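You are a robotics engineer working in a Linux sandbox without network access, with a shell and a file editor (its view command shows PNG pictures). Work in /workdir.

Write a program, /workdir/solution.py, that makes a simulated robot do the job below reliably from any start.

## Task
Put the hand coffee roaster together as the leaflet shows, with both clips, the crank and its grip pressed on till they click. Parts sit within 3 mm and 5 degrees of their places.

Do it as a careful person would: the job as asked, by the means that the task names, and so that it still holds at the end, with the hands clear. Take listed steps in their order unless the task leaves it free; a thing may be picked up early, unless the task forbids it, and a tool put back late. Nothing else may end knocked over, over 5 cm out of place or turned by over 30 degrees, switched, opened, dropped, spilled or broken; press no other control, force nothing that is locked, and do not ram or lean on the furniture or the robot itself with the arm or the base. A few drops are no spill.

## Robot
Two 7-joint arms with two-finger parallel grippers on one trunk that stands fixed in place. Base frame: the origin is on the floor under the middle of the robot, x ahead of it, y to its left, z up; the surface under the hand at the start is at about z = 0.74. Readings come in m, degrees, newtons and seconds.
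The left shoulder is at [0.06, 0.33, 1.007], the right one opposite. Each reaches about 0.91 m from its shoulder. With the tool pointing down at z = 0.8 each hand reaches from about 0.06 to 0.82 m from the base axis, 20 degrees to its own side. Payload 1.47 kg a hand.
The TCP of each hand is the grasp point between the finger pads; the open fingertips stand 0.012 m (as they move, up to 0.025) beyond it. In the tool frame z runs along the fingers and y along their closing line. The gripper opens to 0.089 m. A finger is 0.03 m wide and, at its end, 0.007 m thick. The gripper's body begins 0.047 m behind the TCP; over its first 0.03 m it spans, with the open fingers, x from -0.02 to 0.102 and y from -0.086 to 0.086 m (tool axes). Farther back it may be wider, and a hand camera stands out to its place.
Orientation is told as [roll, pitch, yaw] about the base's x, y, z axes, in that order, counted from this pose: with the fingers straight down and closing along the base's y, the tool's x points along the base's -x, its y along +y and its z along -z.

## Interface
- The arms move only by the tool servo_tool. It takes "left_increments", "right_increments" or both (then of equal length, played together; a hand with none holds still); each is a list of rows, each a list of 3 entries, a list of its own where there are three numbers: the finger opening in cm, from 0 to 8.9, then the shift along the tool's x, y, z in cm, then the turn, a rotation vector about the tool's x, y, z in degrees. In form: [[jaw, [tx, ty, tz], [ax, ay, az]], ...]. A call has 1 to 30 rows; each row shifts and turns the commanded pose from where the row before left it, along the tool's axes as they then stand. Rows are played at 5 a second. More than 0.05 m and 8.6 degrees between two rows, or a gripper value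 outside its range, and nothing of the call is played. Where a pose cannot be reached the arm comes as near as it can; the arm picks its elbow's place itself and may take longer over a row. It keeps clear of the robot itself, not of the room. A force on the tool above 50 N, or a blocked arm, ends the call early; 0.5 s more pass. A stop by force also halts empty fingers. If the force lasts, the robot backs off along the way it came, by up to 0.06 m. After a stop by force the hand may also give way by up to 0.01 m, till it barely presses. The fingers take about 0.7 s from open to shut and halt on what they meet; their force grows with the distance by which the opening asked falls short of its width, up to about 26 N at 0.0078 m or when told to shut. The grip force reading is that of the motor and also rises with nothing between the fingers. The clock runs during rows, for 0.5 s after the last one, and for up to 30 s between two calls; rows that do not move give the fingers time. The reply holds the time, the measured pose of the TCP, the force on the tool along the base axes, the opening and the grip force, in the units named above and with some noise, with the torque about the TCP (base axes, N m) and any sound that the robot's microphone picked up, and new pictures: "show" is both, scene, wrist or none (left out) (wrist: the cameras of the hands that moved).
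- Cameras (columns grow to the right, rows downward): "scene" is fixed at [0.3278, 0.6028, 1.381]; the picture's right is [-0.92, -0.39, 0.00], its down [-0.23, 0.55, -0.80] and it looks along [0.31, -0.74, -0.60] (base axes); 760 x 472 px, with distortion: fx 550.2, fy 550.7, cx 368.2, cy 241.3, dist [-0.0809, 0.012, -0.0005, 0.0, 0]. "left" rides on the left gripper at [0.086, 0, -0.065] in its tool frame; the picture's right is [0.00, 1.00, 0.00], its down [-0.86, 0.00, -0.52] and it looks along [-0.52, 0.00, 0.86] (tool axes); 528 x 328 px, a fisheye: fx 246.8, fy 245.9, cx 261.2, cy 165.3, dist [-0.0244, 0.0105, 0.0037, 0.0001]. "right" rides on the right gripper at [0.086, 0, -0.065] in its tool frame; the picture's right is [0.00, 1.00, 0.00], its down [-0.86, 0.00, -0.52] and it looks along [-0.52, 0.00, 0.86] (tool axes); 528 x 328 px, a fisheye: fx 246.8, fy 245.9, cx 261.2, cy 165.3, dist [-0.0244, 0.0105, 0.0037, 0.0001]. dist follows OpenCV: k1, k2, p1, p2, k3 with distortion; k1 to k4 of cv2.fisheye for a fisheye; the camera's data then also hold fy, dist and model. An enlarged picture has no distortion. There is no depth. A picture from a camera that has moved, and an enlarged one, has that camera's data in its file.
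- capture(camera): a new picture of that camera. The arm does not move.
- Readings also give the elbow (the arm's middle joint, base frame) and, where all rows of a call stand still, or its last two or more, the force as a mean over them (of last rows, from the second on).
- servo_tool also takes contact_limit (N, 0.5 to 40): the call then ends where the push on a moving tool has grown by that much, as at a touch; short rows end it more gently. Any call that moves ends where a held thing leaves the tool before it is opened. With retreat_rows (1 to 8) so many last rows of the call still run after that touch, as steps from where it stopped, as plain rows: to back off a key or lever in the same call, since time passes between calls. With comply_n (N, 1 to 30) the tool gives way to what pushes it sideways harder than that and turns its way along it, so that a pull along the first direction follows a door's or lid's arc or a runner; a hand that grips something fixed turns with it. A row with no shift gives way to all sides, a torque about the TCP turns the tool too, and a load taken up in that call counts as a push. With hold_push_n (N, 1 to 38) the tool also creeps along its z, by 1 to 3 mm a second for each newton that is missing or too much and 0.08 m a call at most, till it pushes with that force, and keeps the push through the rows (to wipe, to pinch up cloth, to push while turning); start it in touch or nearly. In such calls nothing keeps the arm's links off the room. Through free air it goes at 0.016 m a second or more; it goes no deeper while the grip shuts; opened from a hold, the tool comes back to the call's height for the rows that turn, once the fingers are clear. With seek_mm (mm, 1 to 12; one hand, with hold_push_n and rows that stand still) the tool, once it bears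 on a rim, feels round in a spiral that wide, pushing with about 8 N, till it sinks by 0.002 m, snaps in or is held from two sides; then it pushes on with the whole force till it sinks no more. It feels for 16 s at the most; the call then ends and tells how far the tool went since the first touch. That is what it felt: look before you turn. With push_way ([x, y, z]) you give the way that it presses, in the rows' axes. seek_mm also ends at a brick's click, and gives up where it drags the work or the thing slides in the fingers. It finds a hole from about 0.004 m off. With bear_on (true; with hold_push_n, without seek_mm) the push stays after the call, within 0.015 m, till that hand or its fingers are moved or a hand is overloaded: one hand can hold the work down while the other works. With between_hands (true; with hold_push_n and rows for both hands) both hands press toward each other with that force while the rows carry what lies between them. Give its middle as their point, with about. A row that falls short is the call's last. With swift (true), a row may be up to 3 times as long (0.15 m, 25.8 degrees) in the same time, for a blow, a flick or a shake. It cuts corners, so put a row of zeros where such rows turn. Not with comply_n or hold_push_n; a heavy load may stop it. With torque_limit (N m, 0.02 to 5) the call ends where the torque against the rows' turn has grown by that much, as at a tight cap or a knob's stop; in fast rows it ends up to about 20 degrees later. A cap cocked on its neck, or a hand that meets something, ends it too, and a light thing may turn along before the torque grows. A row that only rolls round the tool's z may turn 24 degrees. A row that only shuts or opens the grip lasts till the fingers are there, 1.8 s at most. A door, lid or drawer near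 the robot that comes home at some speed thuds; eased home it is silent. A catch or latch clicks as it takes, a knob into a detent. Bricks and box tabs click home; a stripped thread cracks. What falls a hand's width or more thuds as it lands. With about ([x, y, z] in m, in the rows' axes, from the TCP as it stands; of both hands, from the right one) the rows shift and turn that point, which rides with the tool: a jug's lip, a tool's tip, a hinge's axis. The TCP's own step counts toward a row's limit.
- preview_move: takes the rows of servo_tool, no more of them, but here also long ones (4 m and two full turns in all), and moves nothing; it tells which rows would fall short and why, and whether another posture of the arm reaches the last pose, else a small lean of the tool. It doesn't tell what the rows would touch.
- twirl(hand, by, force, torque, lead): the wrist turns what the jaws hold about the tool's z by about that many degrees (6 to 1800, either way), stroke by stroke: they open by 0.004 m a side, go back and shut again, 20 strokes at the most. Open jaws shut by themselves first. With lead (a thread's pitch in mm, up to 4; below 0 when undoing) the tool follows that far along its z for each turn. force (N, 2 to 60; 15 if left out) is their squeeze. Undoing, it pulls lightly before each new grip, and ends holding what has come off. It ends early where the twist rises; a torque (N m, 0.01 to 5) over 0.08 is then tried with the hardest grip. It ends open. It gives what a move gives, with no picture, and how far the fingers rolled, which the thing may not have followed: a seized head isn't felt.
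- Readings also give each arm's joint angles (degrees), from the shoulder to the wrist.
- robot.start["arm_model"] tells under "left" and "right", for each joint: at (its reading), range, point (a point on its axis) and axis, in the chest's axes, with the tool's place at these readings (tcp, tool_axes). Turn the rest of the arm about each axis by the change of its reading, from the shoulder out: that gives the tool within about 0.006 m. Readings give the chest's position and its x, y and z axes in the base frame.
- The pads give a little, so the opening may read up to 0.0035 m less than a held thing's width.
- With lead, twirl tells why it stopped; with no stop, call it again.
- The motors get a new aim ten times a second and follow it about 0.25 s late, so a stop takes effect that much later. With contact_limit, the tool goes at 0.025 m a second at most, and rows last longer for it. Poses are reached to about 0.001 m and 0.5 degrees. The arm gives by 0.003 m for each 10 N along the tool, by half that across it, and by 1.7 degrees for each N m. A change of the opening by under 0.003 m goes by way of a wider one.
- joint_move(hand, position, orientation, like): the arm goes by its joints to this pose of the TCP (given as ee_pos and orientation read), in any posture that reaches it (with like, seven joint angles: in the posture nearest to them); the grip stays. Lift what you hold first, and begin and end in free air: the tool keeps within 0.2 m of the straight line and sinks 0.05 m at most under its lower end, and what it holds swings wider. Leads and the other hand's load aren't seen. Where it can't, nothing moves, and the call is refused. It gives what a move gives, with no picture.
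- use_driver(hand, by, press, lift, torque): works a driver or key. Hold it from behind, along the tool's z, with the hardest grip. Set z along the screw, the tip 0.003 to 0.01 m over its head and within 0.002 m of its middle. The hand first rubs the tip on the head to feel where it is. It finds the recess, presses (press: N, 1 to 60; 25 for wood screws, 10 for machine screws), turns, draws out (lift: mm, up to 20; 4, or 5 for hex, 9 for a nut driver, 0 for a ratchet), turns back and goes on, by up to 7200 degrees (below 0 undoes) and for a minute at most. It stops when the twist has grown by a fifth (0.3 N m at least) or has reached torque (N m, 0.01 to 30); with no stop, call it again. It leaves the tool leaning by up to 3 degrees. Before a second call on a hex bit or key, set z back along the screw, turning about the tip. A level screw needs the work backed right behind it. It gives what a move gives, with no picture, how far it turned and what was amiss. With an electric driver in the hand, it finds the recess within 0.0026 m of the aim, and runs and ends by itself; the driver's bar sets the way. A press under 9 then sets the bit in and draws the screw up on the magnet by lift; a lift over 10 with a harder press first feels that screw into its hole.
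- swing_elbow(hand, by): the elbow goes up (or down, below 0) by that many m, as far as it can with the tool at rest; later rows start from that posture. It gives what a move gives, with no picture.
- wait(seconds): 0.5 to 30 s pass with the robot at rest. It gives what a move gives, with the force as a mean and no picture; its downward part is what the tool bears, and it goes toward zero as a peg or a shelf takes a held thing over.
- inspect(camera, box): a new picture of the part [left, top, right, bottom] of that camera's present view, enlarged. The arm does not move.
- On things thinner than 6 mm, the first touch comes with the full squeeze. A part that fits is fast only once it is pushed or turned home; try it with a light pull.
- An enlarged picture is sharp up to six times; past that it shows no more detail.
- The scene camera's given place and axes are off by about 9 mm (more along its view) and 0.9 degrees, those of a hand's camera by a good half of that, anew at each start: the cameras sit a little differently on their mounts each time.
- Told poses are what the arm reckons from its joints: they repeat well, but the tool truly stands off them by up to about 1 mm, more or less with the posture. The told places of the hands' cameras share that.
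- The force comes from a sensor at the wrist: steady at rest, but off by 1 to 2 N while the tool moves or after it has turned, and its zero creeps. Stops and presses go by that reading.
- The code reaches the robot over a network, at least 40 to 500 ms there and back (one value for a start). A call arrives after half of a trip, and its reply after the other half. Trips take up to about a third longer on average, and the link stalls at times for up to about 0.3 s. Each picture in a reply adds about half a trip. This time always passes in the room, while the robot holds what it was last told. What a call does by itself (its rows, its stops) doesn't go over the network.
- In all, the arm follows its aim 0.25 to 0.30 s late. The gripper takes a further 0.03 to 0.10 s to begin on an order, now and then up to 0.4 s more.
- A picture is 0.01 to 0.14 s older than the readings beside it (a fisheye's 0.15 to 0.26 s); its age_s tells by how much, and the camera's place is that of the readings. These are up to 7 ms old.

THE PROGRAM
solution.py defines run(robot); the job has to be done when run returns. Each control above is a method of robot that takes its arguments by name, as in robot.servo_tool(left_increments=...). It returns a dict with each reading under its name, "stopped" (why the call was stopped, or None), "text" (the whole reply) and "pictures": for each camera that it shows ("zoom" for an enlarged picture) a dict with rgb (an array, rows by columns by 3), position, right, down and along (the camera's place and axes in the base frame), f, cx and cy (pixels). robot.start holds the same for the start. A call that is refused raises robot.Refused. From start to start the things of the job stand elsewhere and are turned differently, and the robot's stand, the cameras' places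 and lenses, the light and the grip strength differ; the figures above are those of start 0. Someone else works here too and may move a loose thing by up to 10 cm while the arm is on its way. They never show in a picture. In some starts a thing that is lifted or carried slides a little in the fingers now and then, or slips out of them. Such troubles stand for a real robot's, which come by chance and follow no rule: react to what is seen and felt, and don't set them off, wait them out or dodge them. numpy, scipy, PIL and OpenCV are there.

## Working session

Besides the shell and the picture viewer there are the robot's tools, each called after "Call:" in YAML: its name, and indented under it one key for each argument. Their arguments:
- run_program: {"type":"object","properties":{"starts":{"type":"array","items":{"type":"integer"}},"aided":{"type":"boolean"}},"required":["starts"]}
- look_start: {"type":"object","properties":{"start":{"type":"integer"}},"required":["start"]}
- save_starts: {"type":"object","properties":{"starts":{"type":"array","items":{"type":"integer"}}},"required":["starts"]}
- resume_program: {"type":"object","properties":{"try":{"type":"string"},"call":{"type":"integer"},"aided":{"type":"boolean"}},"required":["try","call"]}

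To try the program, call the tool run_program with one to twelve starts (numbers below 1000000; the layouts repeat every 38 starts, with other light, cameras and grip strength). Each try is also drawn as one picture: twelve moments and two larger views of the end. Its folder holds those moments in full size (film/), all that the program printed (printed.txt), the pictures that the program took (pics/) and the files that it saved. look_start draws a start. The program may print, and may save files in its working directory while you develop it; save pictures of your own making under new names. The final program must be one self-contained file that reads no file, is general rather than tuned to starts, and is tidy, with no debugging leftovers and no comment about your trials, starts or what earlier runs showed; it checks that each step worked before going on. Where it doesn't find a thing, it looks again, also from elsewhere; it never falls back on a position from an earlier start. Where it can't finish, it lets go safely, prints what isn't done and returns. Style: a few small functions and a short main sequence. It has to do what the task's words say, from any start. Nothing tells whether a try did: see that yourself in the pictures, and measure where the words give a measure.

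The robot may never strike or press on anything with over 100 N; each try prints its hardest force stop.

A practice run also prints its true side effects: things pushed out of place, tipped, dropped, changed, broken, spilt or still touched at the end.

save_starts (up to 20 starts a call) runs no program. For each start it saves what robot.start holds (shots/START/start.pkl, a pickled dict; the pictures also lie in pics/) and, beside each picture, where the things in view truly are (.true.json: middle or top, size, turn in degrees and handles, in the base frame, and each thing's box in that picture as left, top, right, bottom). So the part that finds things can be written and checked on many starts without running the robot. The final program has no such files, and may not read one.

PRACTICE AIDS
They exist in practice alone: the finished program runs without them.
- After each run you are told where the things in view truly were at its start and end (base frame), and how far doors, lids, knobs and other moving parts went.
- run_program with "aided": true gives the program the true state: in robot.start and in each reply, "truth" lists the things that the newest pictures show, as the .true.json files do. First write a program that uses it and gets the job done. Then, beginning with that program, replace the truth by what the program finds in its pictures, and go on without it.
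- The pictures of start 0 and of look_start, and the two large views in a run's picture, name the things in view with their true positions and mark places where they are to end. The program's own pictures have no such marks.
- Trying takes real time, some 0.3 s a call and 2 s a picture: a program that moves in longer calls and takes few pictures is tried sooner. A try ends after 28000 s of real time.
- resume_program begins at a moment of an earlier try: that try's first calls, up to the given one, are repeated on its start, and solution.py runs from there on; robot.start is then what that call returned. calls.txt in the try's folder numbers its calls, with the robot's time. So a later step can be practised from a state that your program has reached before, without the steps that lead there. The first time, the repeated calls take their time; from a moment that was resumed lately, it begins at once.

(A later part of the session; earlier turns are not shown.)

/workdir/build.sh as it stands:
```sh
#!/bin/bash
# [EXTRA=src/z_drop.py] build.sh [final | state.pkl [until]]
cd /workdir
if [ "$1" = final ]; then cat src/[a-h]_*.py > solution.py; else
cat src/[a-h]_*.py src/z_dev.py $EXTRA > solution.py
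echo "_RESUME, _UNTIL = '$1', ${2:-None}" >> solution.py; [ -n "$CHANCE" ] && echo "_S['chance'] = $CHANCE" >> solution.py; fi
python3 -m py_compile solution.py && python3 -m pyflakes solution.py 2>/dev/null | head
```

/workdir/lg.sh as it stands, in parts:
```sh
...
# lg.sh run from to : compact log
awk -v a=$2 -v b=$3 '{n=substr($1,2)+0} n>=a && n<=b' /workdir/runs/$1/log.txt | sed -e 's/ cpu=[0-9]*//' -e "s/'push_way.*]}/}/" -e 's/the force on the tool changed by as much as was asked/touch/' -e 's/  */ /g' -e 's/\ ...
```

```bash
cd /workdir && grep -E "TROUBLE|LOCATE|is_missed|RECOG|=====|TRUE|AGAIN|plan|confirm|inserted" runs/019_start1/log.txt | sed -e 's/ cpu=[0-9]*//' -e 's/  */ /g' | cut -c1-190 | head -40; ./build.sh; tail -1 solution.py; cp -r src old/src_020
```

```text
[368 t=0] LOCATE base [491. -49.5 754. ] true [(array([490., -50., 754.]), 0)]
[374 t=966] TRUE base minus believed [-0.3 -1.2 0.2] tilt 0 yaw -100 -100
[380 t=979] REG 3 is_missed stand 1 moved [-1.6 -1.9 1.1 -0. 0. -0.2] at [499.6 10.4 807. ] sup 0.18
[387 t=998] REG 4 is_missed stand 1 moved [ 2.4 -2.2 -1.5 0. -0.1 0.3] at [503.6 10. 804.3] sup 0.24
[387 t=998] TROUBLE look_over<review<fit_part<assemble : the stand has left its seat
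[387 t=998] LOCATE base [490.5 -49. 753.8] true [(array([490., -50., 754.]), 0)]
[395 t=1020] TRUE base minus believed [-0.2 -1.4 0.2] tilt 0 yaw -100 -100
[401 t=1033] LOCATE stand [501.2 12.2 805.9] true [(array([494., 12., 814.]), 17), (array([ 479., -111., 806.]), 0)]
[414 t=1073] RECOGNISED 13 stand 0.65 [495.1 11.7 814.5] tilt 17 2 guesses
[414 t=1073] TRUE stand minus believed [-1.1 0.3 -0.5] tilt 17 yaw 170 170
[414 t=1073] plan stand right w 8.0 grasp [ 8. -0. 113.2 0. -0. 180. ] posture [440.7 38.8 -68.2]
[417 t=1092] APP 14 confirm stand 1 views 0.67 at [494.7 13.1 814.5] up 0.96 moved [-0.4 1.5 -0. ]
[438 t=1126] inserted; short 0.3 clicked False
[442 t=1129] TRUE stand minus believed [ 0.6 -1.3 0.1] tilt 0 yaw 170 -10
[442 t=1129] LOCATE base [490.1 -48.4 753.8] true [(array([490., -50., 754.]), 0)]
[450 t=1148] TRUE base minus believed [-0.2 -1.5 0.5] tilt 0 yaw -100 -100
[456 t=1161] LOCATE bearing block [ 544.4 -206.5 747.5] true [(array([ 588., -280., 748.]), 0), (array([ 543., -208., 748.]), 0)]
[462 t=1175] TRUE bearing block minus believed [-0.7 -1.5 0.4] tilt 0 yaw 144 144
[462 t=1175] plan bearing block right w 15.0 grasp [ 0. -0. 31.9 0. -0. 180. ] posture [423.4 34.9 -50.2]
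[465 t=1187] APP 26 confirm bearing block 1 views 0.00 at [ 545.3 -209.4 747.6] up 1.00 moved [ 1.6 -3. -0. ]
[469 t=1192] TROUBLE close_on<close_on<pick_up<take : the fingers hold 0 mm instead of 15 mm
[471 t=1195] LOCATE base [490.6 -49.1 753.5] true [(array([490., -50., 754.]), 0)]
[477 t=1208] TRUE base minus believed [-0.1 -1.4 0.6] tilt 0 yaw -100 -100
[483 t=1222] LOCATE bearing block [ 543.7 -206.5 747.6] true [(array([ 588., -280., 748.]), 0), (array([ 601., -184., 748.]), 0)]
[495 t=1252] TRUE bearing block minus believed [-0.6 -1.7 0.1] tilt 0 yaw 150 150
[495 t=1252] plan bearing block right w 15.0 grasp [ -0. 0. 29.9 0. -0. 180. ] posture [485.5 40.9 -45.6]
[499 t=1262] APP 43 confirm bearing block 1 views 0.60 at [ 601.2 -182.5 747.8] up 1.00 moved [-0.4 -0.3 -0.1]
[514 t=1286] inserted; short 0.5 clicked False
[518 t=1288] TRUE bearing block minus believed [ 0.6 -0.7 1. ] tilt 0 yaw 170 -10
[518 t=1288] ===== (10, 'bearing block')
[518 t=1288] plan bearing block right w 15.0 grasp [ 0. 0. 29.9 0. -0. 180. ] posture [455.2 37.6 53.2]
[521 t=1297] APP 50 confirm bearing block 1 views 0.56 at [ 588. -280. 746.8] up 1.00 moved [-0.6 -0.8 0.1]
[536 t=1322] inserted; short 0.5 clicked False
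[547 t=1343] TRUE snuffer lid minus believed [-0.2 -0.9 0.1] tilt 0 yaw 129 -100
[547 t=1343] TRUE bearing block minus believed [-0.8 -0.7 1. ] tilt 0 yaw 170 -10
_RESUME, _UNTIL = '', None
```

Call:
run_program:
  starts: [20,21,22,23,24,25,26,27,28,29,30,31]

```text
start 20: the program ran to its end; ended at 1419 s after 645 calls; force stops 0; side effects: none; picture: runs/020_start20/film.png
truly, at the start (base frame, m): iron roaster base middle [0.573, 0.093, 0.754], turned 167.0 degrees; chaff pan middle [0.764, 0.036, 0.751], turned 79.0 degrees; brass burner cup middle [0.418, 0.132, 0.754], turned 65.0 degrees; felt wick pad middle [0.727, 0.179, 0.748], turned -103.0 degrees; black flame ring middle [0.523, 0.373, 0.747], turned 115.0 degrees; snuffer lid middle [0.645, -0.006, 0.751], turned -6.0 degrees; copper wind shield middle [0.641, 0.284, 0.772], turned -84.0 degrees; red drum stand middle [0.717, 0.292, 0.802], turned -84.0 degrees; brass bearing block middle [0.659, 0.196, 0.748], turned -101.0 degrees; copper wind shield middle [0.679, 0.288, 0.772], turned -84.0 degrees; red drum stand middle [0.755, 0.296, 0.802], turned -84.0 degrees; brass bearing block middle [0.594, -0.002, 0.748], turned 178.0 degrees; pierced steel drum middle [0.699, -0.182, 0.773], turned -173.0 degrees; black keeper clip middle [0.547, -0.05, 0.749], turned -129.0 degrees; black keeper clip middle [0.415, -0.122, 0.749], turned -127.0 degrees; roaster crank middle [0.521, -0.204, 0.753], turned -96.0 degrees
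truly, at the end (base frame, m): iron roaster base middle [0.512, 0.09, 0.754], turned -100.0 degrees; chaff pan middle [0.512, 0.091, 0.761], turned 80.0 degrees; brass burner cup middle [0.511, 0.09, 0.768], turned 41.0 degrees; felt wick pad middle [0.512, 0.089, 0.766], turned -116.0 degrees; black flame ring middle [0.512, 0.09, 0.783], turned 76.0 degrees; snuffer lid middle [0.513, 0.09, 0.794], turned -1.0 degrees; copper wind shield middle [0.547, 0.083, 0.776], turned -100.0 degrees; red drum stand middle [0.522, 0.151, 0.806], turned 170.0 degrees; brass bearing block middle [0.5, 0.029, 0.846], turned 170.0 degrees; copper wind shield middle [0.476, 0.095, 0.776], turned -100.0 degrees; red drum stand middle [0.5, 0.029, 0.806], turned 170.0 degrees; brass bearing block middle [0.522, 0.151, 0.846], turned 170.0 degrees; pierced steel drum middle [0.509, 0.081, 0.847], turned 170.0 degrees; black keeper clip middle [0.5, 0.029, 0.863], turned 170.0 degrees; black keeper clip middle [0.522, 0.151, 0.863], turned 171.0 degrees; roaster crank middle [0.494, -0.001, 0.829], turned 169.0 degrees

start 21: the program ran to its end; ended at 1898 s after 755 calls; force stops 0; side effects: none; picture: runs/020_start21/film.png
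truly, at the start (base frame, m): iron roaster base middle [0.377, 0.082, 0.754], turned 150.0 degrees; chaff pan middle [0.575, -0.004, 0.751], turned 145.0 degrees; brass burner cup middle [0.474, 0.243, 0.754], turned 152.0 degrees; felt wick pad middle [0.429, -0.154, 0.748], turned 118.0 degrees; black flame ring middle [0.568, 0.108, 0.747], turned 150.0 degrees; snuffer lid middle [0.562, 0.217, 0.751], turned -24.0 degrees; copper wind shield middle [0.636, 0.161, 0.772], turned -96.0 degrees; red drum stand middle [0.712, 0.154, 0.802], turned -96.0 degrees; brass bearing block middle [0.519, -0.095, 0.748], turned -51.0 degrees; copper wind shield middle [0.674, 0.157, 0.772], turned -96.0 degrees; red drum stand middle [0.749, 0.15, 0.802], turned -96.0 degrees; brass bearing block middle [0.595, -0.139, 0.748], turned 8.0 degrees; pierced steel drum middle [0.652, -0.267, 0.773], turned -178.0 degrees; black keeper clip middle [0.725, -0.092, 0.749], turned 70.0 degrees; black keeper clip middle [0.568, -0.262, 0.749], turned 159.0 degrees; roaster crank middle [0.662, -0.123, 0.753], turned -74.0 degrees
truly, at the end (base frame, m): iron roaster base middle [0.42, 0.02, 0.754], turned -101.0 degrees; chaff pan middle [0.42, 0.02, 0.761], turned -101.0 degrees; brass burner cup middle [0.42, 0.02, 0.768], turned -114.0 degrees; felt wick pad middle [0.42, 0.019, 0.766], turned 122.0 degrees; black flame ring middle [0.419, 0.02, 0.783], turned 139.0 degrees; snuffer lid middle [0.419, 0.02, 0.794], turned -50.0 degrees; copper wind shield middle [0.454, 0.014, 0.776], turned -101.0 degrees; red drum stand middle [0.431, 0.081, 0.806], turned -11.0 degrees; brass bearing block middle [0.431, 0.082, 0.846], turned -11.0 degrees; copper wind shield middle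 [0.385, 0.027, 0.776], turned -101.0 degrees; red drum stand middle [0.407, -0.041, 0.806], turned 169.0 degrees; brass bearing block middle [0.407, -0.04, 0.846], turned -11.0 degrees; pierced steel drum middle [0.417, 0.013, 0.847], turned 169.0 degrees; black keeper clip middle [0.407, -0.041, 0.863], turned 169.0 degrees; black keeper clip middle [0.431, 0.081, 0.863], turned -11.0 degrees; roaster crank middle [0.401, -0.068, 0.829], turned -6.0 degrees
Trying again, as the bearing block has slipped out of the fingers.

start 22: the program ran to its end; ended at 1269 s after 595 calls; force stops 0; side effects: none; picture: runs/020_start22/film.png
truly, at the start (base frame, m): iron roaster base middle [0.607, 0.036, 0.754], turned -87.0 degrees; chaff pan middle [0.705, -0.142, 0.751], turned -94.0 degrees; brass burner cup middle [0.522, -0.127, 0.754], turned 75.0 degrees; felt wick pad middle [0.679, 0.299, 0.748], turned -156.0 degrees; black flame ring middle [0.591, 0.242, 0.747], turned 73.0 degrees; snuffer lid middle [0.752, 0.044, 0.751], turned 149.0 degrees; copper wind shield middle [0.688, 0.19, 0.772], turned -90.0 degrees; red drum stand middle [0.764, 0.19, 0.802], turned -90.0 degrees; brass bearing block middle [0.596, -0.153, 0.748], turned -100.0 degrees; copper wind shield middle [0.726, 0.19, 0.772], turned -90.0 degrees; red drum stand middle [0.802, 0.19, 0.802], turned -90.0 degrees; brass bearing block middle [0.454, 0.038, 0.748], turned 178.0 degrees; pierced steel drum middle [0.786, -0.174, 0.773], turned 180.0 degrees; black keeper clip middle [0.457, -0.027, 0.749], turned 45.0 degrees; black keeper clip middle [0.701, -0.24, 0.749], turned 135.0 degrees; roaster crank middle [0.642, -0.206, 0.753], turned 83.0 degrees
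truly, at the end (base frame, m): iron roaster base middle [0.607, 0.036, 0.754], turned -87.0 degrees; chaff pan middle [0.608, 0.037, 0.761], turned -87.0 degrees; brass burner cup middle [0.607, 0.036, 0.768], turned -11.0 degrees; felt wick pad middle [0.606, 0.036, 0.766], turned 178.0 degrees; black flame ring middle [0.607, 0.036, 0.783], turned 46.0 degrees; copper wind shield middle [0.642, 0.037, 0.776], turned -87.0 degrees; red drum stand middle [0.603, 0.098, 0.806], turned -177.0 degrees; brass bearing block middle [0.609, -0.026, 0.846], turned 3.0 degrees; copper wind shield middle [0.571, 0.033, 0.776], turned -87.0 degrees; red drum stand middle [0.61, -0.026, 0.806], turned -177.0 degrees; brass bearing block middle [0.603, 0.098, 0.846], turned 3.0 degrees; pierced steel drum middle [0.606, 0.027, 0.847], turned -177.0 degrees; black keeper clip middle [0.603, 0.098, 0.863], turned 3.0 degrees; black keeper clip middle [0.61, -0.026, 0.863], turned 3.0 degrees; roaster crank middle [0.611, -0.056, 0.829], turned 14.0 degrees; wooden crank grip middle [0.611, -0.068, 0.809], turned -177.0 degrees

start 23: the program ran to its end; ended at 2873 s after 986 calls; force stops 0; side effects: bm crank was pushed out of place; picture: runs/020_start23/film.png
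truly, at the start (base frame, m): iron roaster base middle [0.477, -0.111, 0.754], turned -65.0 degrees; chaff pan middle [0.632, -0.105, 0.751], turned 144.0 degrees; brass burner cup middle [0.419, 0.173, 0.754], turned 178.0 degrees; felt wick pad middle [0.605, 0.004, 0.748], turned -104.0 degrees; black flame ring middle [0.505, 0.176, 0.747], turned 114.0 degrees; snuffer lid middle [0.356, -0.071, 0.751], turned -166.0 degrees; copper wind shield middle [0.633, 0.109, 0.772], turned -95.0 degrees; red drum stand middle [0.708, 0.102, 0.802], turned -95.0 degrees; brass bearing block middle [0.54, -0.235, 0.748], turned 99.0 degrees; copper wind shield middle [0.671, 0.105, 0.772], turned -95.0 degrees; red drum stand middle [0.746, 0.098, 0.802], turned -95.0 degrees; brass bearing block middle [0.494, -0.278, 0.748], turned -159.0 degrees; pierced steel drum middle [0.711, -0.318, 0.773], turned 167.0 degrees; black keeper clip middle [0.671, -0.006, 0.749], turned 84.0 degrees; black keeper clip middle [0.627, -0.204, 0.749], turned 84.0 degrees; roaster crank middle [0.45, -0.356, 0.753], turned 23.0 degrees
truly, at the end (base frame, m): iron roaster base middle [0.481, 0.011, 0.754], turned -100.0 degrees; chaff pan middle [0.482, 0.011, 0.761], turned -100.0 degrees; brass burner cup middle [0.483, 0.01, 0.768], turned 78.0 degrees; felt wick pad middle [0.482, 0.012, 0.766], turned -116.0 degrees; black flame ring middle [0.483, 0.011, 0.783], turned 89.0 degrees; snuffer lid middle [0.483, 0.01, 0.794], turned -146.0 degrees; copper wind shield middle [0.517, 0.005, 0.776], turned -100.0 degrees; red drum stand middle [0.492, 0.072, 0.806], turned 170.0 degrees; brass bearing block middle [0.471, -0.05, 0.846], turned 170.0 degrees; copper wind shield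 middle [0.446, 0.017, 0.776], turned -100.0 degrees; red drum stand middle [0.471, -0.05, 0.806], turned 170.0 degrees; brass bearing block middle [0.492, 0.071, 0.846], turned 171.0 degrees; pierced steel drum middle [0.481, 0.002, 0.847], turned 170.0 degrees; black keeper clip middle [0.671, -0.006, 0.749], turned 84.0 degrees; black keeper clip middle [0.627, -0.204, 0.749], turned 84.0 degrees; roaster crank middle [0.45, -0.356, 0.753], turned 23.0 degrees
Trying again, as the stand stops 16 mm short of its seat.
Trying again, as the fingers hold 7 mm instead of 44 mm.
Trying again, as the fingers hold 7 mm instead of 44 mm.
Trying again, as the fingers hold 7 mm instead of 44 mm.
Trying again, as the fingers hold 7 mm instead of 44 mm.
Trying again, as the fingers hold 7 mm instead of 44 mm.
Trying again, as the fingers hold 7 mm instead of 44 mm.
Trying again, as the fingers hold 7 mm instead of 44 mm.
Trying again, as the fingers hold 7 mm instead of 16 mm.
Trying again, as the fingers hold 0 mm instead of 16 mm.
Stopped, as the fingers hold 7 mm instead of 16 mm. Not done: clip, clip, crank, grip

start 24: the program ran to its end; ended at 1460 s after 586 calls; force stops 0; side effects: none; picture: runs/020_start24/film.png
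truly, at the start (base frame, m): iron roaster base middle [0.588, -0.028, 0.754], turned -143.0 degrees; chaff pan middle [0.319, -0.122, 0.751], turned -95.0 degrees; brass burner cup middle [0.384, -0.015, 0.754], turned -71.0 degrees; felt wick pad middle [0.454, 0.008, 0.748], turned 156.0 degrees; black flame ring middle [0.841, 0.222, 0.747], turned 31.0 degrees; snuffer lid middle [0.724, 0.015, 0.751], turned 135.0 degrees; copper wind shield middle [0.581, 0.191, 0.772], turned -115.0 degrees; red drum stand middle [0.65, 0.159, 0.802], turned -115.0 degrees; brass bearing block middle [0.578, -0.201, 0.748], turned -96.0 degrees; copper wind shield middle [0.615, 0.175, 0.772], turned -115.0 degrees; red drum stand middle [0.684, 0.143, 0.802], turned -115.0 degrees; brass bearing block middle [0.599, -0.296, 0.748], turned -61.0 degrees; pierced steel drum middle [0.728, -0.266, 0.773], turned 177.0 degrees; black keeper clip middle [0.418, -0.138, 0.749], turned -35.0 degrees; black keeper clip middle [0.631, -0.163, 0.749], turned -103.0 degrees; roaster crank middle [0.731, -0.128, 0.753], turned -144.0 degrees
truly, at the end (base frame, m): iron roaster base middle [0.56, -0.019, 0.754], turned -100.0 degrees; chaff pan middle [0.559, -0.019, 0.761], turned -100.0 degrees; brass burner cup middle [0.56, -0.019, 0.768], turned -51.0 degrees; felt wick pad middle [0.56, -0.019, 0.766], turned 146.0 degrees; black flame ring middle [0.56, -0.019, 0.783], turned -39.0 degrees; snuffer lid middle [0.56, -0.019, 0.794], turned 125.0 degrees; copper wind shield middle [0.595, -0.026, 0.776], turned -100.0 degrees; red drum stand middle [0.572, 0.042, 0.806], turned 170.0 degrees; brass bearing block middle [0.572, 0.042, 0.846], turned -11.0 degrees; copper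 wind shield middle [0.525, -0.013, 0.776], turned -100.0 degrees; red drum stand middle [0.549, -0.08, 0.806], turned -10.0 degrees; brass bearing block middle [0.549, -0.08, 0.846], turned -11.0 degrees; pierced steel drum middle [0.559, -0.029, 0.847], turned 169.0 degrees; black keeper clip middle [0.572, 0.042, 0.863], turned -11.0 degrees; black keeper clip middle [0.549, -0.08, 0.863], turned -10.0 degrees; roaster crank middle [0.544, -0.11, 0.829], turned 168.0 degrees

start 25: the program ran to its end; ended at 1562 s after 595 calls; force stops 0; side effects: none; picture: runs/020_start25/film.png
truly, at the start (base frame, m): iron roaster base middle [0.569, -0.151, 0.754], turned -89.0 degrees; chaff pan middle [0.679, -0.017, 0.751], turned 3.0 degrees; brass burner cup middle [0.471, -0.008, 0.754], turned 157.0 degrees; felt wick pad middle [0.447, 0.168, 0.748], turned 21.0 degrees; black flame ring middle [0.418, -0.111, 0.747], turned -117.0 degrees; snuffer lid middle [0.475, 0.083, 0.751], turned 153.0 degrees; copper wind shield middle [0.596, 0.099, 0.772], turned -97.0 degrees; red drum stand middle [0.672, 0.091, 0.802], turned -97.0 degrees; brass bearing block middle [0.536, -0.316, 0.748], turned -114.0 degrees; copper wind shield middle [0.634, 0.095, 0.772], turned -97.0 degrees; red drum stand middle [0.709, 0.086, 0.802], turned -97.0 degrees; brass bearing block middle [0.664, -0.267, 0.748], turned -158.0 degrees; pierced steel drum middle [0.735, -0.32, 0.773], turned 177.0 degrees; black keeper clip middle [0.403, -0.218, 0.749], turned -1.0 degrees; black keeper clip middle [0.432, -0.323, 0.749], turned -143.0 degrees; roaster crank middle [0.632, -0.344, 0.753], turned -103.0 degrees
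truly, at the end (base frame, m): iron roaster base middle [0.569, -0.151, 0.754], turned -89.0 degrees; chaff pan middle [0.569, -0.151, 0.761], turned 92.0 degrees; brass burner cup middle [0.569, -0.151, 0.768], turned 52.0 degrees; felt wick pad middle [0.568, -0.151, 0.766], turned -11.0 degrees; black flame ring middle [0.569, -0.151, 0.783], turned -132.0 degrees; snuffer lid middle [0.569, -0.151, 0.794], turned 125.0 degrees; copper wind shield middle [0.605, -0.15, 0.776], turned -89.0 degrees; red drum stand middle [0.569, -0.089, 0.806], turned -179.0 degrees; brass bearing block middle [0.569, -0.089, 0.846], turned 0.0 degrees; copper wind shield middle [0.533, -0.152, 0.776], turned -89.0 degrees; red drum stand middle [0.57, -0.214, 0.806], turned 1.0 degrees; brass bearing block middle [0.57, -0.213, 0.846], turned -179.0 degrees; pierced steel drum middle [0.57, -0.159, 0.847], turned -180.0 degrees; black keeper clip middle [0.569, -0.089, 0.863], turned 2.0 degrees; black keeper clip middle [0.57, -0.214, 0.863], turned -179.0 degrees; roaster crank middle [0.57, -0.242, 0.829], turned 178.0 degrees

start 26: the program ran to its end; ended at 1411 s after 623 calls; force stops 0; side effects: none; picture: runs/020_start26/film.png
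truly, at the start (base frame, m): iron roaster base middle [0.491, 0.076, 0.754], turned -49.0 degrees; chaff pan middle [0.631, 0.097, 0.751], turned -95.0 degrees; brass burner cup middle [0.509, 0.266, 0.754], turned 11.0 degrees; felt wick pad middle [0.575, 0.283, 0.748], turned -173.0 degrees; black flame ring middle [0.36, 0.009, 0.747], turned -175.0 degrees; snuffer lid middle [0.354, 0.233, 0.751], turned 136.0 degrees; copper wind shield middle [0.638, 0.24, 0.772], turned -90.0 degrees; red drum stand middle [0.714, 0.24, 0.802], turned -90.0 degrees; brass bearing block middle [0.749, 0.131, 0.748], turned -118.0 degrees; copper wind shield middle [0.676, 0.24, 0.772], turned -90.0 degrees; red drum stand middle [0.752, 0.24, 0.802], turned -90.0 degrees; brass bearing block middle [0.524, -0.217, 0.748], turned 11.0 degrees; pierced steel drum middle [0.692, -0.101, 0.773], turned 167.0 degrees; black keeper clip middle [0.407, -0.078, 0.749], turned -179.0 degrees; black keeper clip middle [0.583, -0.142, 0.749], turned -127.0 degrees; roaster crank middle [0.596, -0.234, 0.753], turned 173.0 degrees
truly, at the end (base frame, m): iron roaster base middle [0.49, 0.05, 0.754], turned -100.0 degrees; chaff pan middle [0.49, 0.049, 0.761], turned -100.0 degrees; brass burner cup middle [0.489, 0.05, 0.768], turned 30.0 degrees; felt wick pad middle [0.488, 0.051, 0.766], turned 159.0 degrees; black flame ring middle [0.488, 0.05, 0.783], turned -155.0 degrees; snuffer lid middle [0.488, 0.05, 0.794], turned 127.0 degrees; copper wind shield middle [0.525, 0.043, 0.776], turned -101.0 degrees; red drum stand middle [0.501, 0.111, 0.806], turned 170.0 degrees; brass bearing block middle [0.478, -0.011, 0.846], turned 170.0 degrees; copper wind shield middle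 [0.455, 0.057, 0.776], turned -101.0 degrees; red drum stand middle [0.478, -0.011, 0.806], turned 170.0 degrees; brass bearing block middle [0.501, 0.111, 0.846], turned -11.0 degrees; pierced steel drum middle [0.487, 0.043, 0.847], turned 169.0 degrees; black keeper clip middle [0.501, 0.111, 0.863], turned 169.0 degrees; black keeper clip middle [0.478, -0.011, 0.863], turned -10.0 degrees; roaster crank middle [0.472, -0.038, 0.829], turned 169.0 degrees

start 27: the program ran to its end; ended at 1424 s after 640 calls; force stops 0; side effects: none; picture: runs/020_start27/film.png
truly, at the start (base frame, m): iron roaster base middle [0.573, -0.022, 0.754], turned -80.0 degrees; chaff pan middle [0.716, -0.001, 0.751], turned 171.0 degrees; brass burner cup middle [0.644, -0.207, 0.754], turned -147.0 degrees; felt wick pad middle [0.474, -0.099, 0.748], turned 5.0 degrees; black flame ring middle [0.518, 0.137, 0.747], turned 78.0 degrees; snuffer lid middle [0.448, 0.007, 0.751], turned 34.0 degrees; copper wind shield middle [0.618, 0.197, 0.772], turned -89.0 degrees; red drum stand middle [0.694, 0.198, 0.802], turned -89.0 degrees; brass bearing block middle [0.672, -0.274, 0.748], turned -125.0 degrees; copper wind shield middle [0.656, 0.197, 0.772], turned -89.0 degrees; red drum stand middle [0.732, 0.199, 0.802], turned -89.0 degrees; brass bearing block middle [0.567, -0.227, 0.748], turned -36.0 degrees; pierced steel drum middle [0.739, -0.225, 0.773], turned -179.0 degrees; black keeper clip middle [0.518, -0.293, 0.749], turned -20.0 degrees; black keeper clip middle [0.504, -0.19, 0.749], turned -77.0 degrees; roaster crank middle [0.587, -0.314, 0.753], turned -35.0 degrees
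truly, at the end (base frame, m): iron roaster base middle [0.573, -0.022, 0.754], turned -80.0 degrees; chaff pan middle [0.573, -0.022, 0.761], turned 101.0 degrees; brass burner cup middle [0.573, -0.023, 0.768], turned 134.0 degrees; felt wick pad middle [0.573, -0.022, 0.766], turned -1.0 degrees; black flame ring middle [0.573, -0.023, 0.783], turned 59.0 degrees; snuffer lid middle [0.574, -0.023, 0.794], turned 29.0 degrees; copper wind shield middle [0.608, -0.017, 0.776], turned -80.0 degrees; red drum stand middle [0.562, 0.039, 0.806], turned -170.0 degrees; brass bearing block middle [0.584, -0.083, 0.846], turned -170.0 degrees; copper wind shield middle [0.538, -0.028, 0.776], turned -79.0 degrees; red drum stand middle [0.585, -0.084, 0.806], turned 10.0 degrees; brass bearing block middle [0.562, 0.039, 0.846], turned 10.0 degrees; pierced steel drum middle [0.575, -0.031, 0.847], turned -170.0 degrees; black keeper clip middle [0.585, -0.084, 0.863], turned 10.0 degrees; black keeper clip middle [0.562, 0.039, 0.863], turned 11.0 degrees; roaster crank middle [0.59, -0.112, 0.829], turned 14.0 degrees
Trying again, as the burner cup is not where it was.
Trying again, as the drum stops 11 mm short of its seat.

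start 28: the program ran to its end; ended at 1844 s after 809 calls; force stops 0; side effects: none; picture: runs/020_start28/film.png
truly, at the start (base frame, m): iron roaster base middle [0.521, 0.028, 0.754], turned -91.0 degrees; chaff pan middle [0.761, -0.019, 0.751], turned 5.0 degrees; brass burner cup middle [0.616, 0.095, 0.754], turned -104.0 degrees; felt wick pad middle [0.343, 0.068, 0.748], turned -144.0 degrees; black flame ring middle [0.659, -0.001, 0.747], turned 134.0 degrees; snuffer lid middle [0.588, 0.27, 0.751], turned -66.0 degrees; copper wind shield middle [0.678, 0.229, 0.772], turned -99.0 degrees; red drum stand middle [0.753, 0.217, 0.802], turned -99.0 degrees; brass bearing block middle [0.69, 0.087, 0.748], turned 109.0 degrees; copper wind shield middle [0.716, 0.223, 0.772], turned -99.0 degrees; red drum stand middle [0.791, 0.212, 0.802], turned -99.0 degrees; brass bearing block middle [0.373, -0.227, 0.748], turned 101.0 degrees; pierced steel drum middle [0.757, -0.168, 0.773], turned 161.0 degrees; black keeper clip middle [0.401, 0.123, 0.749], turned 4.0 degrees; black keeper clip middle [0.331, -0.129, 0.749], turned -29.0 degrees; roaster crank middle [0.491, -0.156, 0.753], turned 5.0 degrees
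truly, at the end (base frame, m): iron roaster base middle [0.521, 0.028, 0.754], turned -91.0 degrees; chaff pan middle [0.521, 0.027, 0.761], turned 88.0 degrees; brass burner cup middle [0.521, 0.028, 0.768], turned -136.0 degrees; felt wick pad middle [0.52, 0.029, 0.766], turned -162.0 degrees; black flame ring middle [0.521, 0.029, 0.783], turned 148.0 degrees; snuffer lid middle [0.522, 0.028, 0.794], turned -96.0 degrees; copper wind shield middle [0.557, 0.026, 0.776], turned -92.0 degrees; red drum stand middle [0.523, 0.089, 0.806], turned 179.0 degrees; brass bearing block middle [0.52, -0.034, 0.846], turned -1.0 degrees; copper wind shield middle [0.486, 0.028, 0.776], turned -91.0 degrees; red drum stand middle [0.52, -0.035, 0.806], turned 179.0 degrees; brass bearing block middle [0.523, 0.09, 0.846], turned -2.0 degrees; pierced steel drum middle [0.522, 0.018, 0.847], turned 178.0 degrees; black keeper clip middle [0.52, -0.035, 0.863], turned 178.0 degrees; black keeper clip middle [0.523, 0.089, 0.863], turned -2.0 degrees; roaster crank middle [0.519, -0.064, 0.829], turned 177.0 degrees
Trying again, as the left hand does not get out of the way.
Trying again, as the left hand does not get out of the way.
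Trying again, as the left hand does not get out of the way.
Trying again, as the left hand does not get out of the way.
Trying again, as the left hand does not get out of the way.
Trying again, as the left hand does not get out of the way.
Trying again, as the wind shield stops 17 mm short of its seat.

start 29: the program ran to its end; ended at 1721 s after 775 calls; force stops 0; side effects: none; picture: runs/020_start29/film.png
truly, at the start (base frame, m): iron roaster base middle [0.598, 0.029, 0.754], turned -85.0 degrees; chaff pan middle [0.769, -0.056, 0.751], turned -70.0 degrees; brass burner cup middle [0.454, -0.058, 0.754], turned -158.0 degrees; felt wick pad middle [0.48, 0.197, 0.748], turned -116.0 degrees; black flame ring middle [0.531, 0.322, 0.747], turned 102.0 degrees; snuffer lid middle [0.599, 0.261, 0.751], turned 29.0 degrees; copper wind shield middle [0.676, 0.257, 0.772], turned -104.0 degrees; red drum stand middle [0.749, 0.238, 0.802], turned -104.0 degrees; brass bearing block middle [0.5, 0.103, 0.748], turned -87.0 degrees; copper wind shield middle [0.712, 0.248, 0.772], turned -104.0 degrees; red drum stand middle [0.786, 0.229, 0.802], turned -104.0 degrees; brass bearing block middle [0.51, 0.032, 0.748], turned 144.0 degrees; pierced steel drum middle [0.764, -0.22, 0.773], turned -159.0 degrees; black keeper clip middle [0.445, -0.195, 0.749], turned 173.0 degrees; black keeper clip middle [0.506, -0.134, 0.749], turned -153.0 degrees; roaster crank middle [0.616, -0.223, 0.753], turned -145.0 degrees
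truly, at the end (base frame, m): iron roaster base middle [0.598, 0.029, 0.754], turned -85.0 degrees; chaff pan middle [0.598, 0.028, 0.761], turned -85.0 degrees; brass burner cup middle [0.598, 0.028, 0.768], turned 177.0 degrees; felt wick pad middle [0.598, 0.029, 0.766], turned -126.0 degrees; black flame ring middle [0.598, 0.027, 0.783], turned 77.0 degrees; snuffer lid middle [0.598, 0.027, 0.794], turned 3.0 degrees; copper wind shield middle [0.633, 0.033, 0.776], turned -85.0 degrees; red drum stand middle [0.592, 0.091, 0.806], turned -175.0 degrees; brass bearing block middle [0.592, 0.091, 0.846], turned 5.0 degrees; copper wind shield middle [0.563, 0.026, 0.776], turned -85.0 degrees; red drum stand middle [0.604, -0.035, 0.806], turned -175.0 degrees; brass bearing block middle [0.604, -0.036, 0.846], turned -175.0 degrees; pierced steel drum middle [0.599, 0.019, 0.847], turned -174.0 degrees; black keeper clip middle [0.592, 0.091, 0.863], turned -175.0 degrees; black keeper clip middle [0.605, -0.037, 0.863], turned -175.0 degrees; roaster crank middle [0.607, -0.063, 0.83], turned 0.0 degrees
Trying again, as the fingers hold 0 mm instead of 33 mm.
Trying again, as the fingers met something on their way.
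Trying again, as the stand has slipped out of the fingers.
Trying again, as the stand does not sit well.
Trying again, as the stand has slipped out of the fingers.

start 30: the program ran to its end; ended at 1663 s after 689 calls; force stops 0; side effects: none; picture: runs/020_start30/film.png
truly, at the start (base frame, m): iron roaster base middle [0.512, -0.119, 0.754], turned 26.0 degrees; chaff pan middle [0.779, -0.119, 0.751], turned -84.0 degrees; brass burner cup middle [0.662, -0.039, 0.754], turned -164.0 degrees; felt wick pad middle [0.507, 0.047, 0.748], turned -113.0 degrees; black flame ring middle [0.492, 0.207, 0.747], turned -53.0 degrees; snuffer lid middle [0.687, 0.184, 0.751], turned -105.0 degrees; copper wind shield middle [0.646, 0.092, 0.772], turned -99.0 degrees; red drum stand middle [0.721, 0.08, 0.802], turned -99.0 degrees; brass bearing block middle [0.562, -0.006, 0.748], turned -142.0 degrees; copper wind shield middle [0.684, 0.086, 0.772], turned -99.0 degrees; red drum stand middle [0.759, 0.074, 0.802], turned -99.0 degrees; brass bearing block middle [0.515, -0.334, 0.748], turned -172.0 degrees; pierced steel drum middle [0.781, -0.303, 0.773], turned 176.0 degrees; black keeper clip middle [0.65, -0.166, 0.749], turned 24.0 degrees; black keeper clip middle [0.619, -0.238, 0.749], turned 18.0 degrees; roaster crank middle [0.689, -0.106, 0.753], turned 147.0 degrees
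truly, at the end (base frame, m): iron roaster base middle [0.43, -0.09, 0.754], turned -100.0 degrees; chaff pan middle [0.429, -0.091, 0.761], turned -100.0 degrees; brass burner cup middle [0.43, -0.091, 0.768], turned 96.0 degrees; felt wick pad middle [0.43, -0.091, 0.766], turned -122.0 degrees; black flame ring middle [0.431, -0.09, 0.783], turned -93.0 degrees; snuffer lid middle [0.431, -0.091, 0.794], turned -137.0 degrees; copper wind shield middle [0.465, -0.096, 0.776], turned -100.0 degrees; red drum stand middle [0.441, -0.029, 0.806], turned 170.0 degrees; brass bearing block middle [0.419, -0.151, 0.846], turned 170.0 degrees; copper wind shield middle [0.395, -0.083, 0.776], turned -100.0 degrees; red drum stand middle [0.419, -0.151, 0.806], turned 170.0 degrees; brass bearing block middle [0.441, -0.029, 0.846], turned 170.0 degrees; pierced steel drum middle [0.428, -0.099, 0.847], turned 170.0 degrees; black keeper clip middle [0.419, -0.151, 0.863], turned -10.0 degrees; black keeper clip middle [0.441, -0.029, 0.863], turned -10.0 degrees; roaster crank middle [0.414, -0.18, 0.829], turned -10.0 degrees
Trying again, as the wind shield has slipped out of the fingers.
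Trying again, as the clip is not where it was.

start 31: the program ran to its end; ended at 5034 s after 1793 calls; force stops 0; side effects: none; picture: runs/020_start31/film.png
truly, at the start (base frame, m): iron roaster base middle [0.572, 0.027, 0.754], turned 38.0 degrees; chaff pan middle [0.723, 0.004, 0.751], turned -87.0 degrees; brass burner cup middle [0.489, -0.143, 0.754], turned 22.0 degrees; felt wick pad middle [0.483, 0.156, 0.748], turned -62.0 degrees; black flame ring middle [0.663, -0.125, 0.747], turned -107.0 degrees; snuffer lid middle [0.761, 0.096, 0.751], turned -166.0 degrees; copper wind shield middle [0.634, 0.251, 0.772], turned -109.0 degrees; red drum stand middle [0.706, 0.227, 0.802], turned -109.0 degrees; brass bearing block middle [0.786, 0.046, 0.748], turned 79.0 degrees; copper wind shield middle [0.67, 0.239, 0.772], turned -109.0 degrees; red drum stand middle [0.742, 0.215, 0.802], turned -109.0 degrees; brass bearing block middle [0.596, -0.129, 0.748], turned -162.0 degrees; pierced steel drum middle [0.752, -0.161, 0.773], turned -176.0 degrees; black keeper clip middle [0.599, -0.248, 0.749], turned 3.0 degrees; black keeper clip middle [0.676, -0.261, 0.749], turned 27.0 degrees; roaster crank middle [0.456, -0.217, 0.753], turned 42.0 degrees
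truly, at the end (base frame, m): iron roaster base middle [0.48, 0.009, 0.754], turned -100.0 degrees; chaff pan middle [0.48, 0.008, 0.761], turned -100.0 degrees; brass burner cup middle [0.48, 0.009, 0.768], turned 43.0 degrees; felt wick pad middle [0.48, 0.009, 0.766], turned -67.0 degrees; black flame ring middle [0.48, 0.009, 0.783], turned -82.0 degrees; snuffer lid middle [0.479, 0.01, 0.794], turned -37.0 degrees; copper wind shield middle [0.515, 0.004, 0.776], turned -100.0 degrees; red drum stand middle [0.49, 0.07, 0.806], turned -10.0 degrees; brass bearing block middle [0.469, -0.052, 0.846], turned -10.0 degrees; copper wind shield middle [0.445, 0.015, 0.776], turned -100.0 degrees; red drum stand middle [0.469, -0.052, 0.806], turned -10.0 degrees; brass bearing block middle [0.49, 0.071, 0.846], turned 170.0 degrees; pierced steel drum middle [0.477, 0.001, 0.847], turned 170.0 degrees; black keeper clip middle [0.49, 0.07, 0.863], turned 170.0 degrees; black keeper clip middle [0.469, -0.052, 0.863], turned 170.0 degrees; roaster crank middle [0.463, -0.08, 0.829], turned 168.0 degrees
Trying again, as the chaff pan has slipped out of the fingers.
Trying again, as the snuffer lid has slipped out of the fingers.
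Trying again, as the fingers met something on their way.
Trying again, as the fingers met something on their way.
Trying again, as the fingers hold 20 mm instead of 30 mm.
Trying again, as the fingers met something on their way.
Trying again, as the fingers met something on their way.
Trying again, as the snuffer lid has slipped out of the fingers.
Trying again, as the fingers met something on their way.
Trying again, as the stand stops 17 mm short of its seat.
Trying again, as the stand stops 17 mm short of its seat.
Trying again, as the stand has slipped out of the fingers.
Trying again, as the drum has slipped out of the fingers.
Trying again, as the grip is not where it was.
```

```bash
cd /workdir && ls && wc -l src/*.py && ls runs | tail -20 && cat lg.sh && cat mk.py
```

```text
R.pkl
__pycache__
ap_0.pkl
ap_10.pkl
ap_12.pkl
ap_13.pkl
ap_15.pkl
ap_16.pkl
ap_17.pkl
ap_18.pkl
ap_19.pkl
ap_2.pkl
ap_5.pkl
ap_9.pkl
base1.pkl
build.sh
cal1.pkl
dev.py
dev2.py
ds.py
ds_0.pkl
ds_10.pkl
ds_12.pkl
ds_13.pkl
ds_15.pkl
ds_16.pkl
ds_17.pkl
ds_18.pkl
ds_19.pkl
ds_2.pkl
ds_5.pkl
ds_9.pkl
ed.py
f1.pkl
f2.pkl
f3.pkl
f4.pkl
fing.pkl
fing2.pkl
g1.pkl
g2.pkl
judge.py
judge2.py
lg.sh
lib0.py
lint.py
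mk.py
mock.py
mont.py
o1.pkl
o1.txt
o2.pkl
o2.txt
old
pics
prog.py
runs
shots
sl.py
solution.py
src
start0
t1.py
t10.py
t11.py
t12.py
t13.py
t14.py
t15.py
t16.py
t17.py
t18.py
t19.py
t2.py
t20.py
t21.py
t22.py
t23.py
t24.py
t25.py
t26.py
t27.py
t28.py
t29.py
t3.py
t30.py
t31.py
t32.py
t33.py
t34.py
t35.py
t36.py
t37.py
t38.py
t39.py
t4.py
t40.py
t41.py
t42.py
t43.py
t44.py
t45.py
t46.py
t47.py
t48.py
t49.py
t5.py
t50.py
t51.py
t52.py
t6.py
t60.py
t61.py
t62.py
t63.py
t64.py
t65.py
t66.py
t67.py
t68.py
t69.py
t7.py
t70.py
t71.py
t72.py
t73.py
t74.py
t75.py
t76.py
t77.py
t78.py
t79.py
t8.py
t80.py
t9.py
v
   264 src/a_geom.py
   119 src/b_parts.py
   182 src/c_view.py
   173 src/d_find.py
   102 src/d_hunt.py
   260 src/e_hand.py
   186 src/f_plan.py
   178 src/g_look.py
   518 src/h_steps.py
   261 src/z_dev.py
    58 src/z_drop.py
  2301 total
017_start4
017_start47
017_start51
017_start55
017_start7
017_start8
018_start1
019_start1
020_start20
020_start21
020_start22
020_start23
020_start24
020_start25
020_start26
020_start27
020_start28
020_start29
020_start30
020_start31
#!/bin/bash
# lg.sh run from to : compact log
awk -v a=$2 -v b=$3 '{n=substr($1,2)+0} n>=a && n<=b' /workdir/runs/$1/log.txt | sed -e 's/ cpu=[0-9]*//' -e "s/'push_way.*]}/}/" -e 's/the force on the tool changed by as much as was asked/touch/' -e 's/  */ /g' -e 's/\[ /[/g' -e "s/'contact_limit'/cl/" | (if [ -z "$Q" ]; then sed "s@ q \[[^]]*\]@@"; else cat; fi) | cut -c1-${W:-190}
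import sys,cv2,numpy as np
# mk.py n run:k run:k ... -> v/a.png of reg overlays
n=int(sys.argv[1]);ims=[]
for a in sys.argv[2:]:
    r,ks=a.split(':')
    for k in ks.split(','):
        im=cv2.imread(f'/workdir/runs/{r}/reg{int(k):03d}.jpg');cv2.putText(im,f'{r[-2:]}:{k}',(5,20),0,.6,(0,255,255),2);ims.append(im)
ims+=[np.zeros_like(ims[0])]*(-len(ims)%n)
cv2.imwrite('/workdir/v/a.png',np.vstack([np.hstack(ims[k:k+n]) for k in range(0,len(ims),n)]))
```

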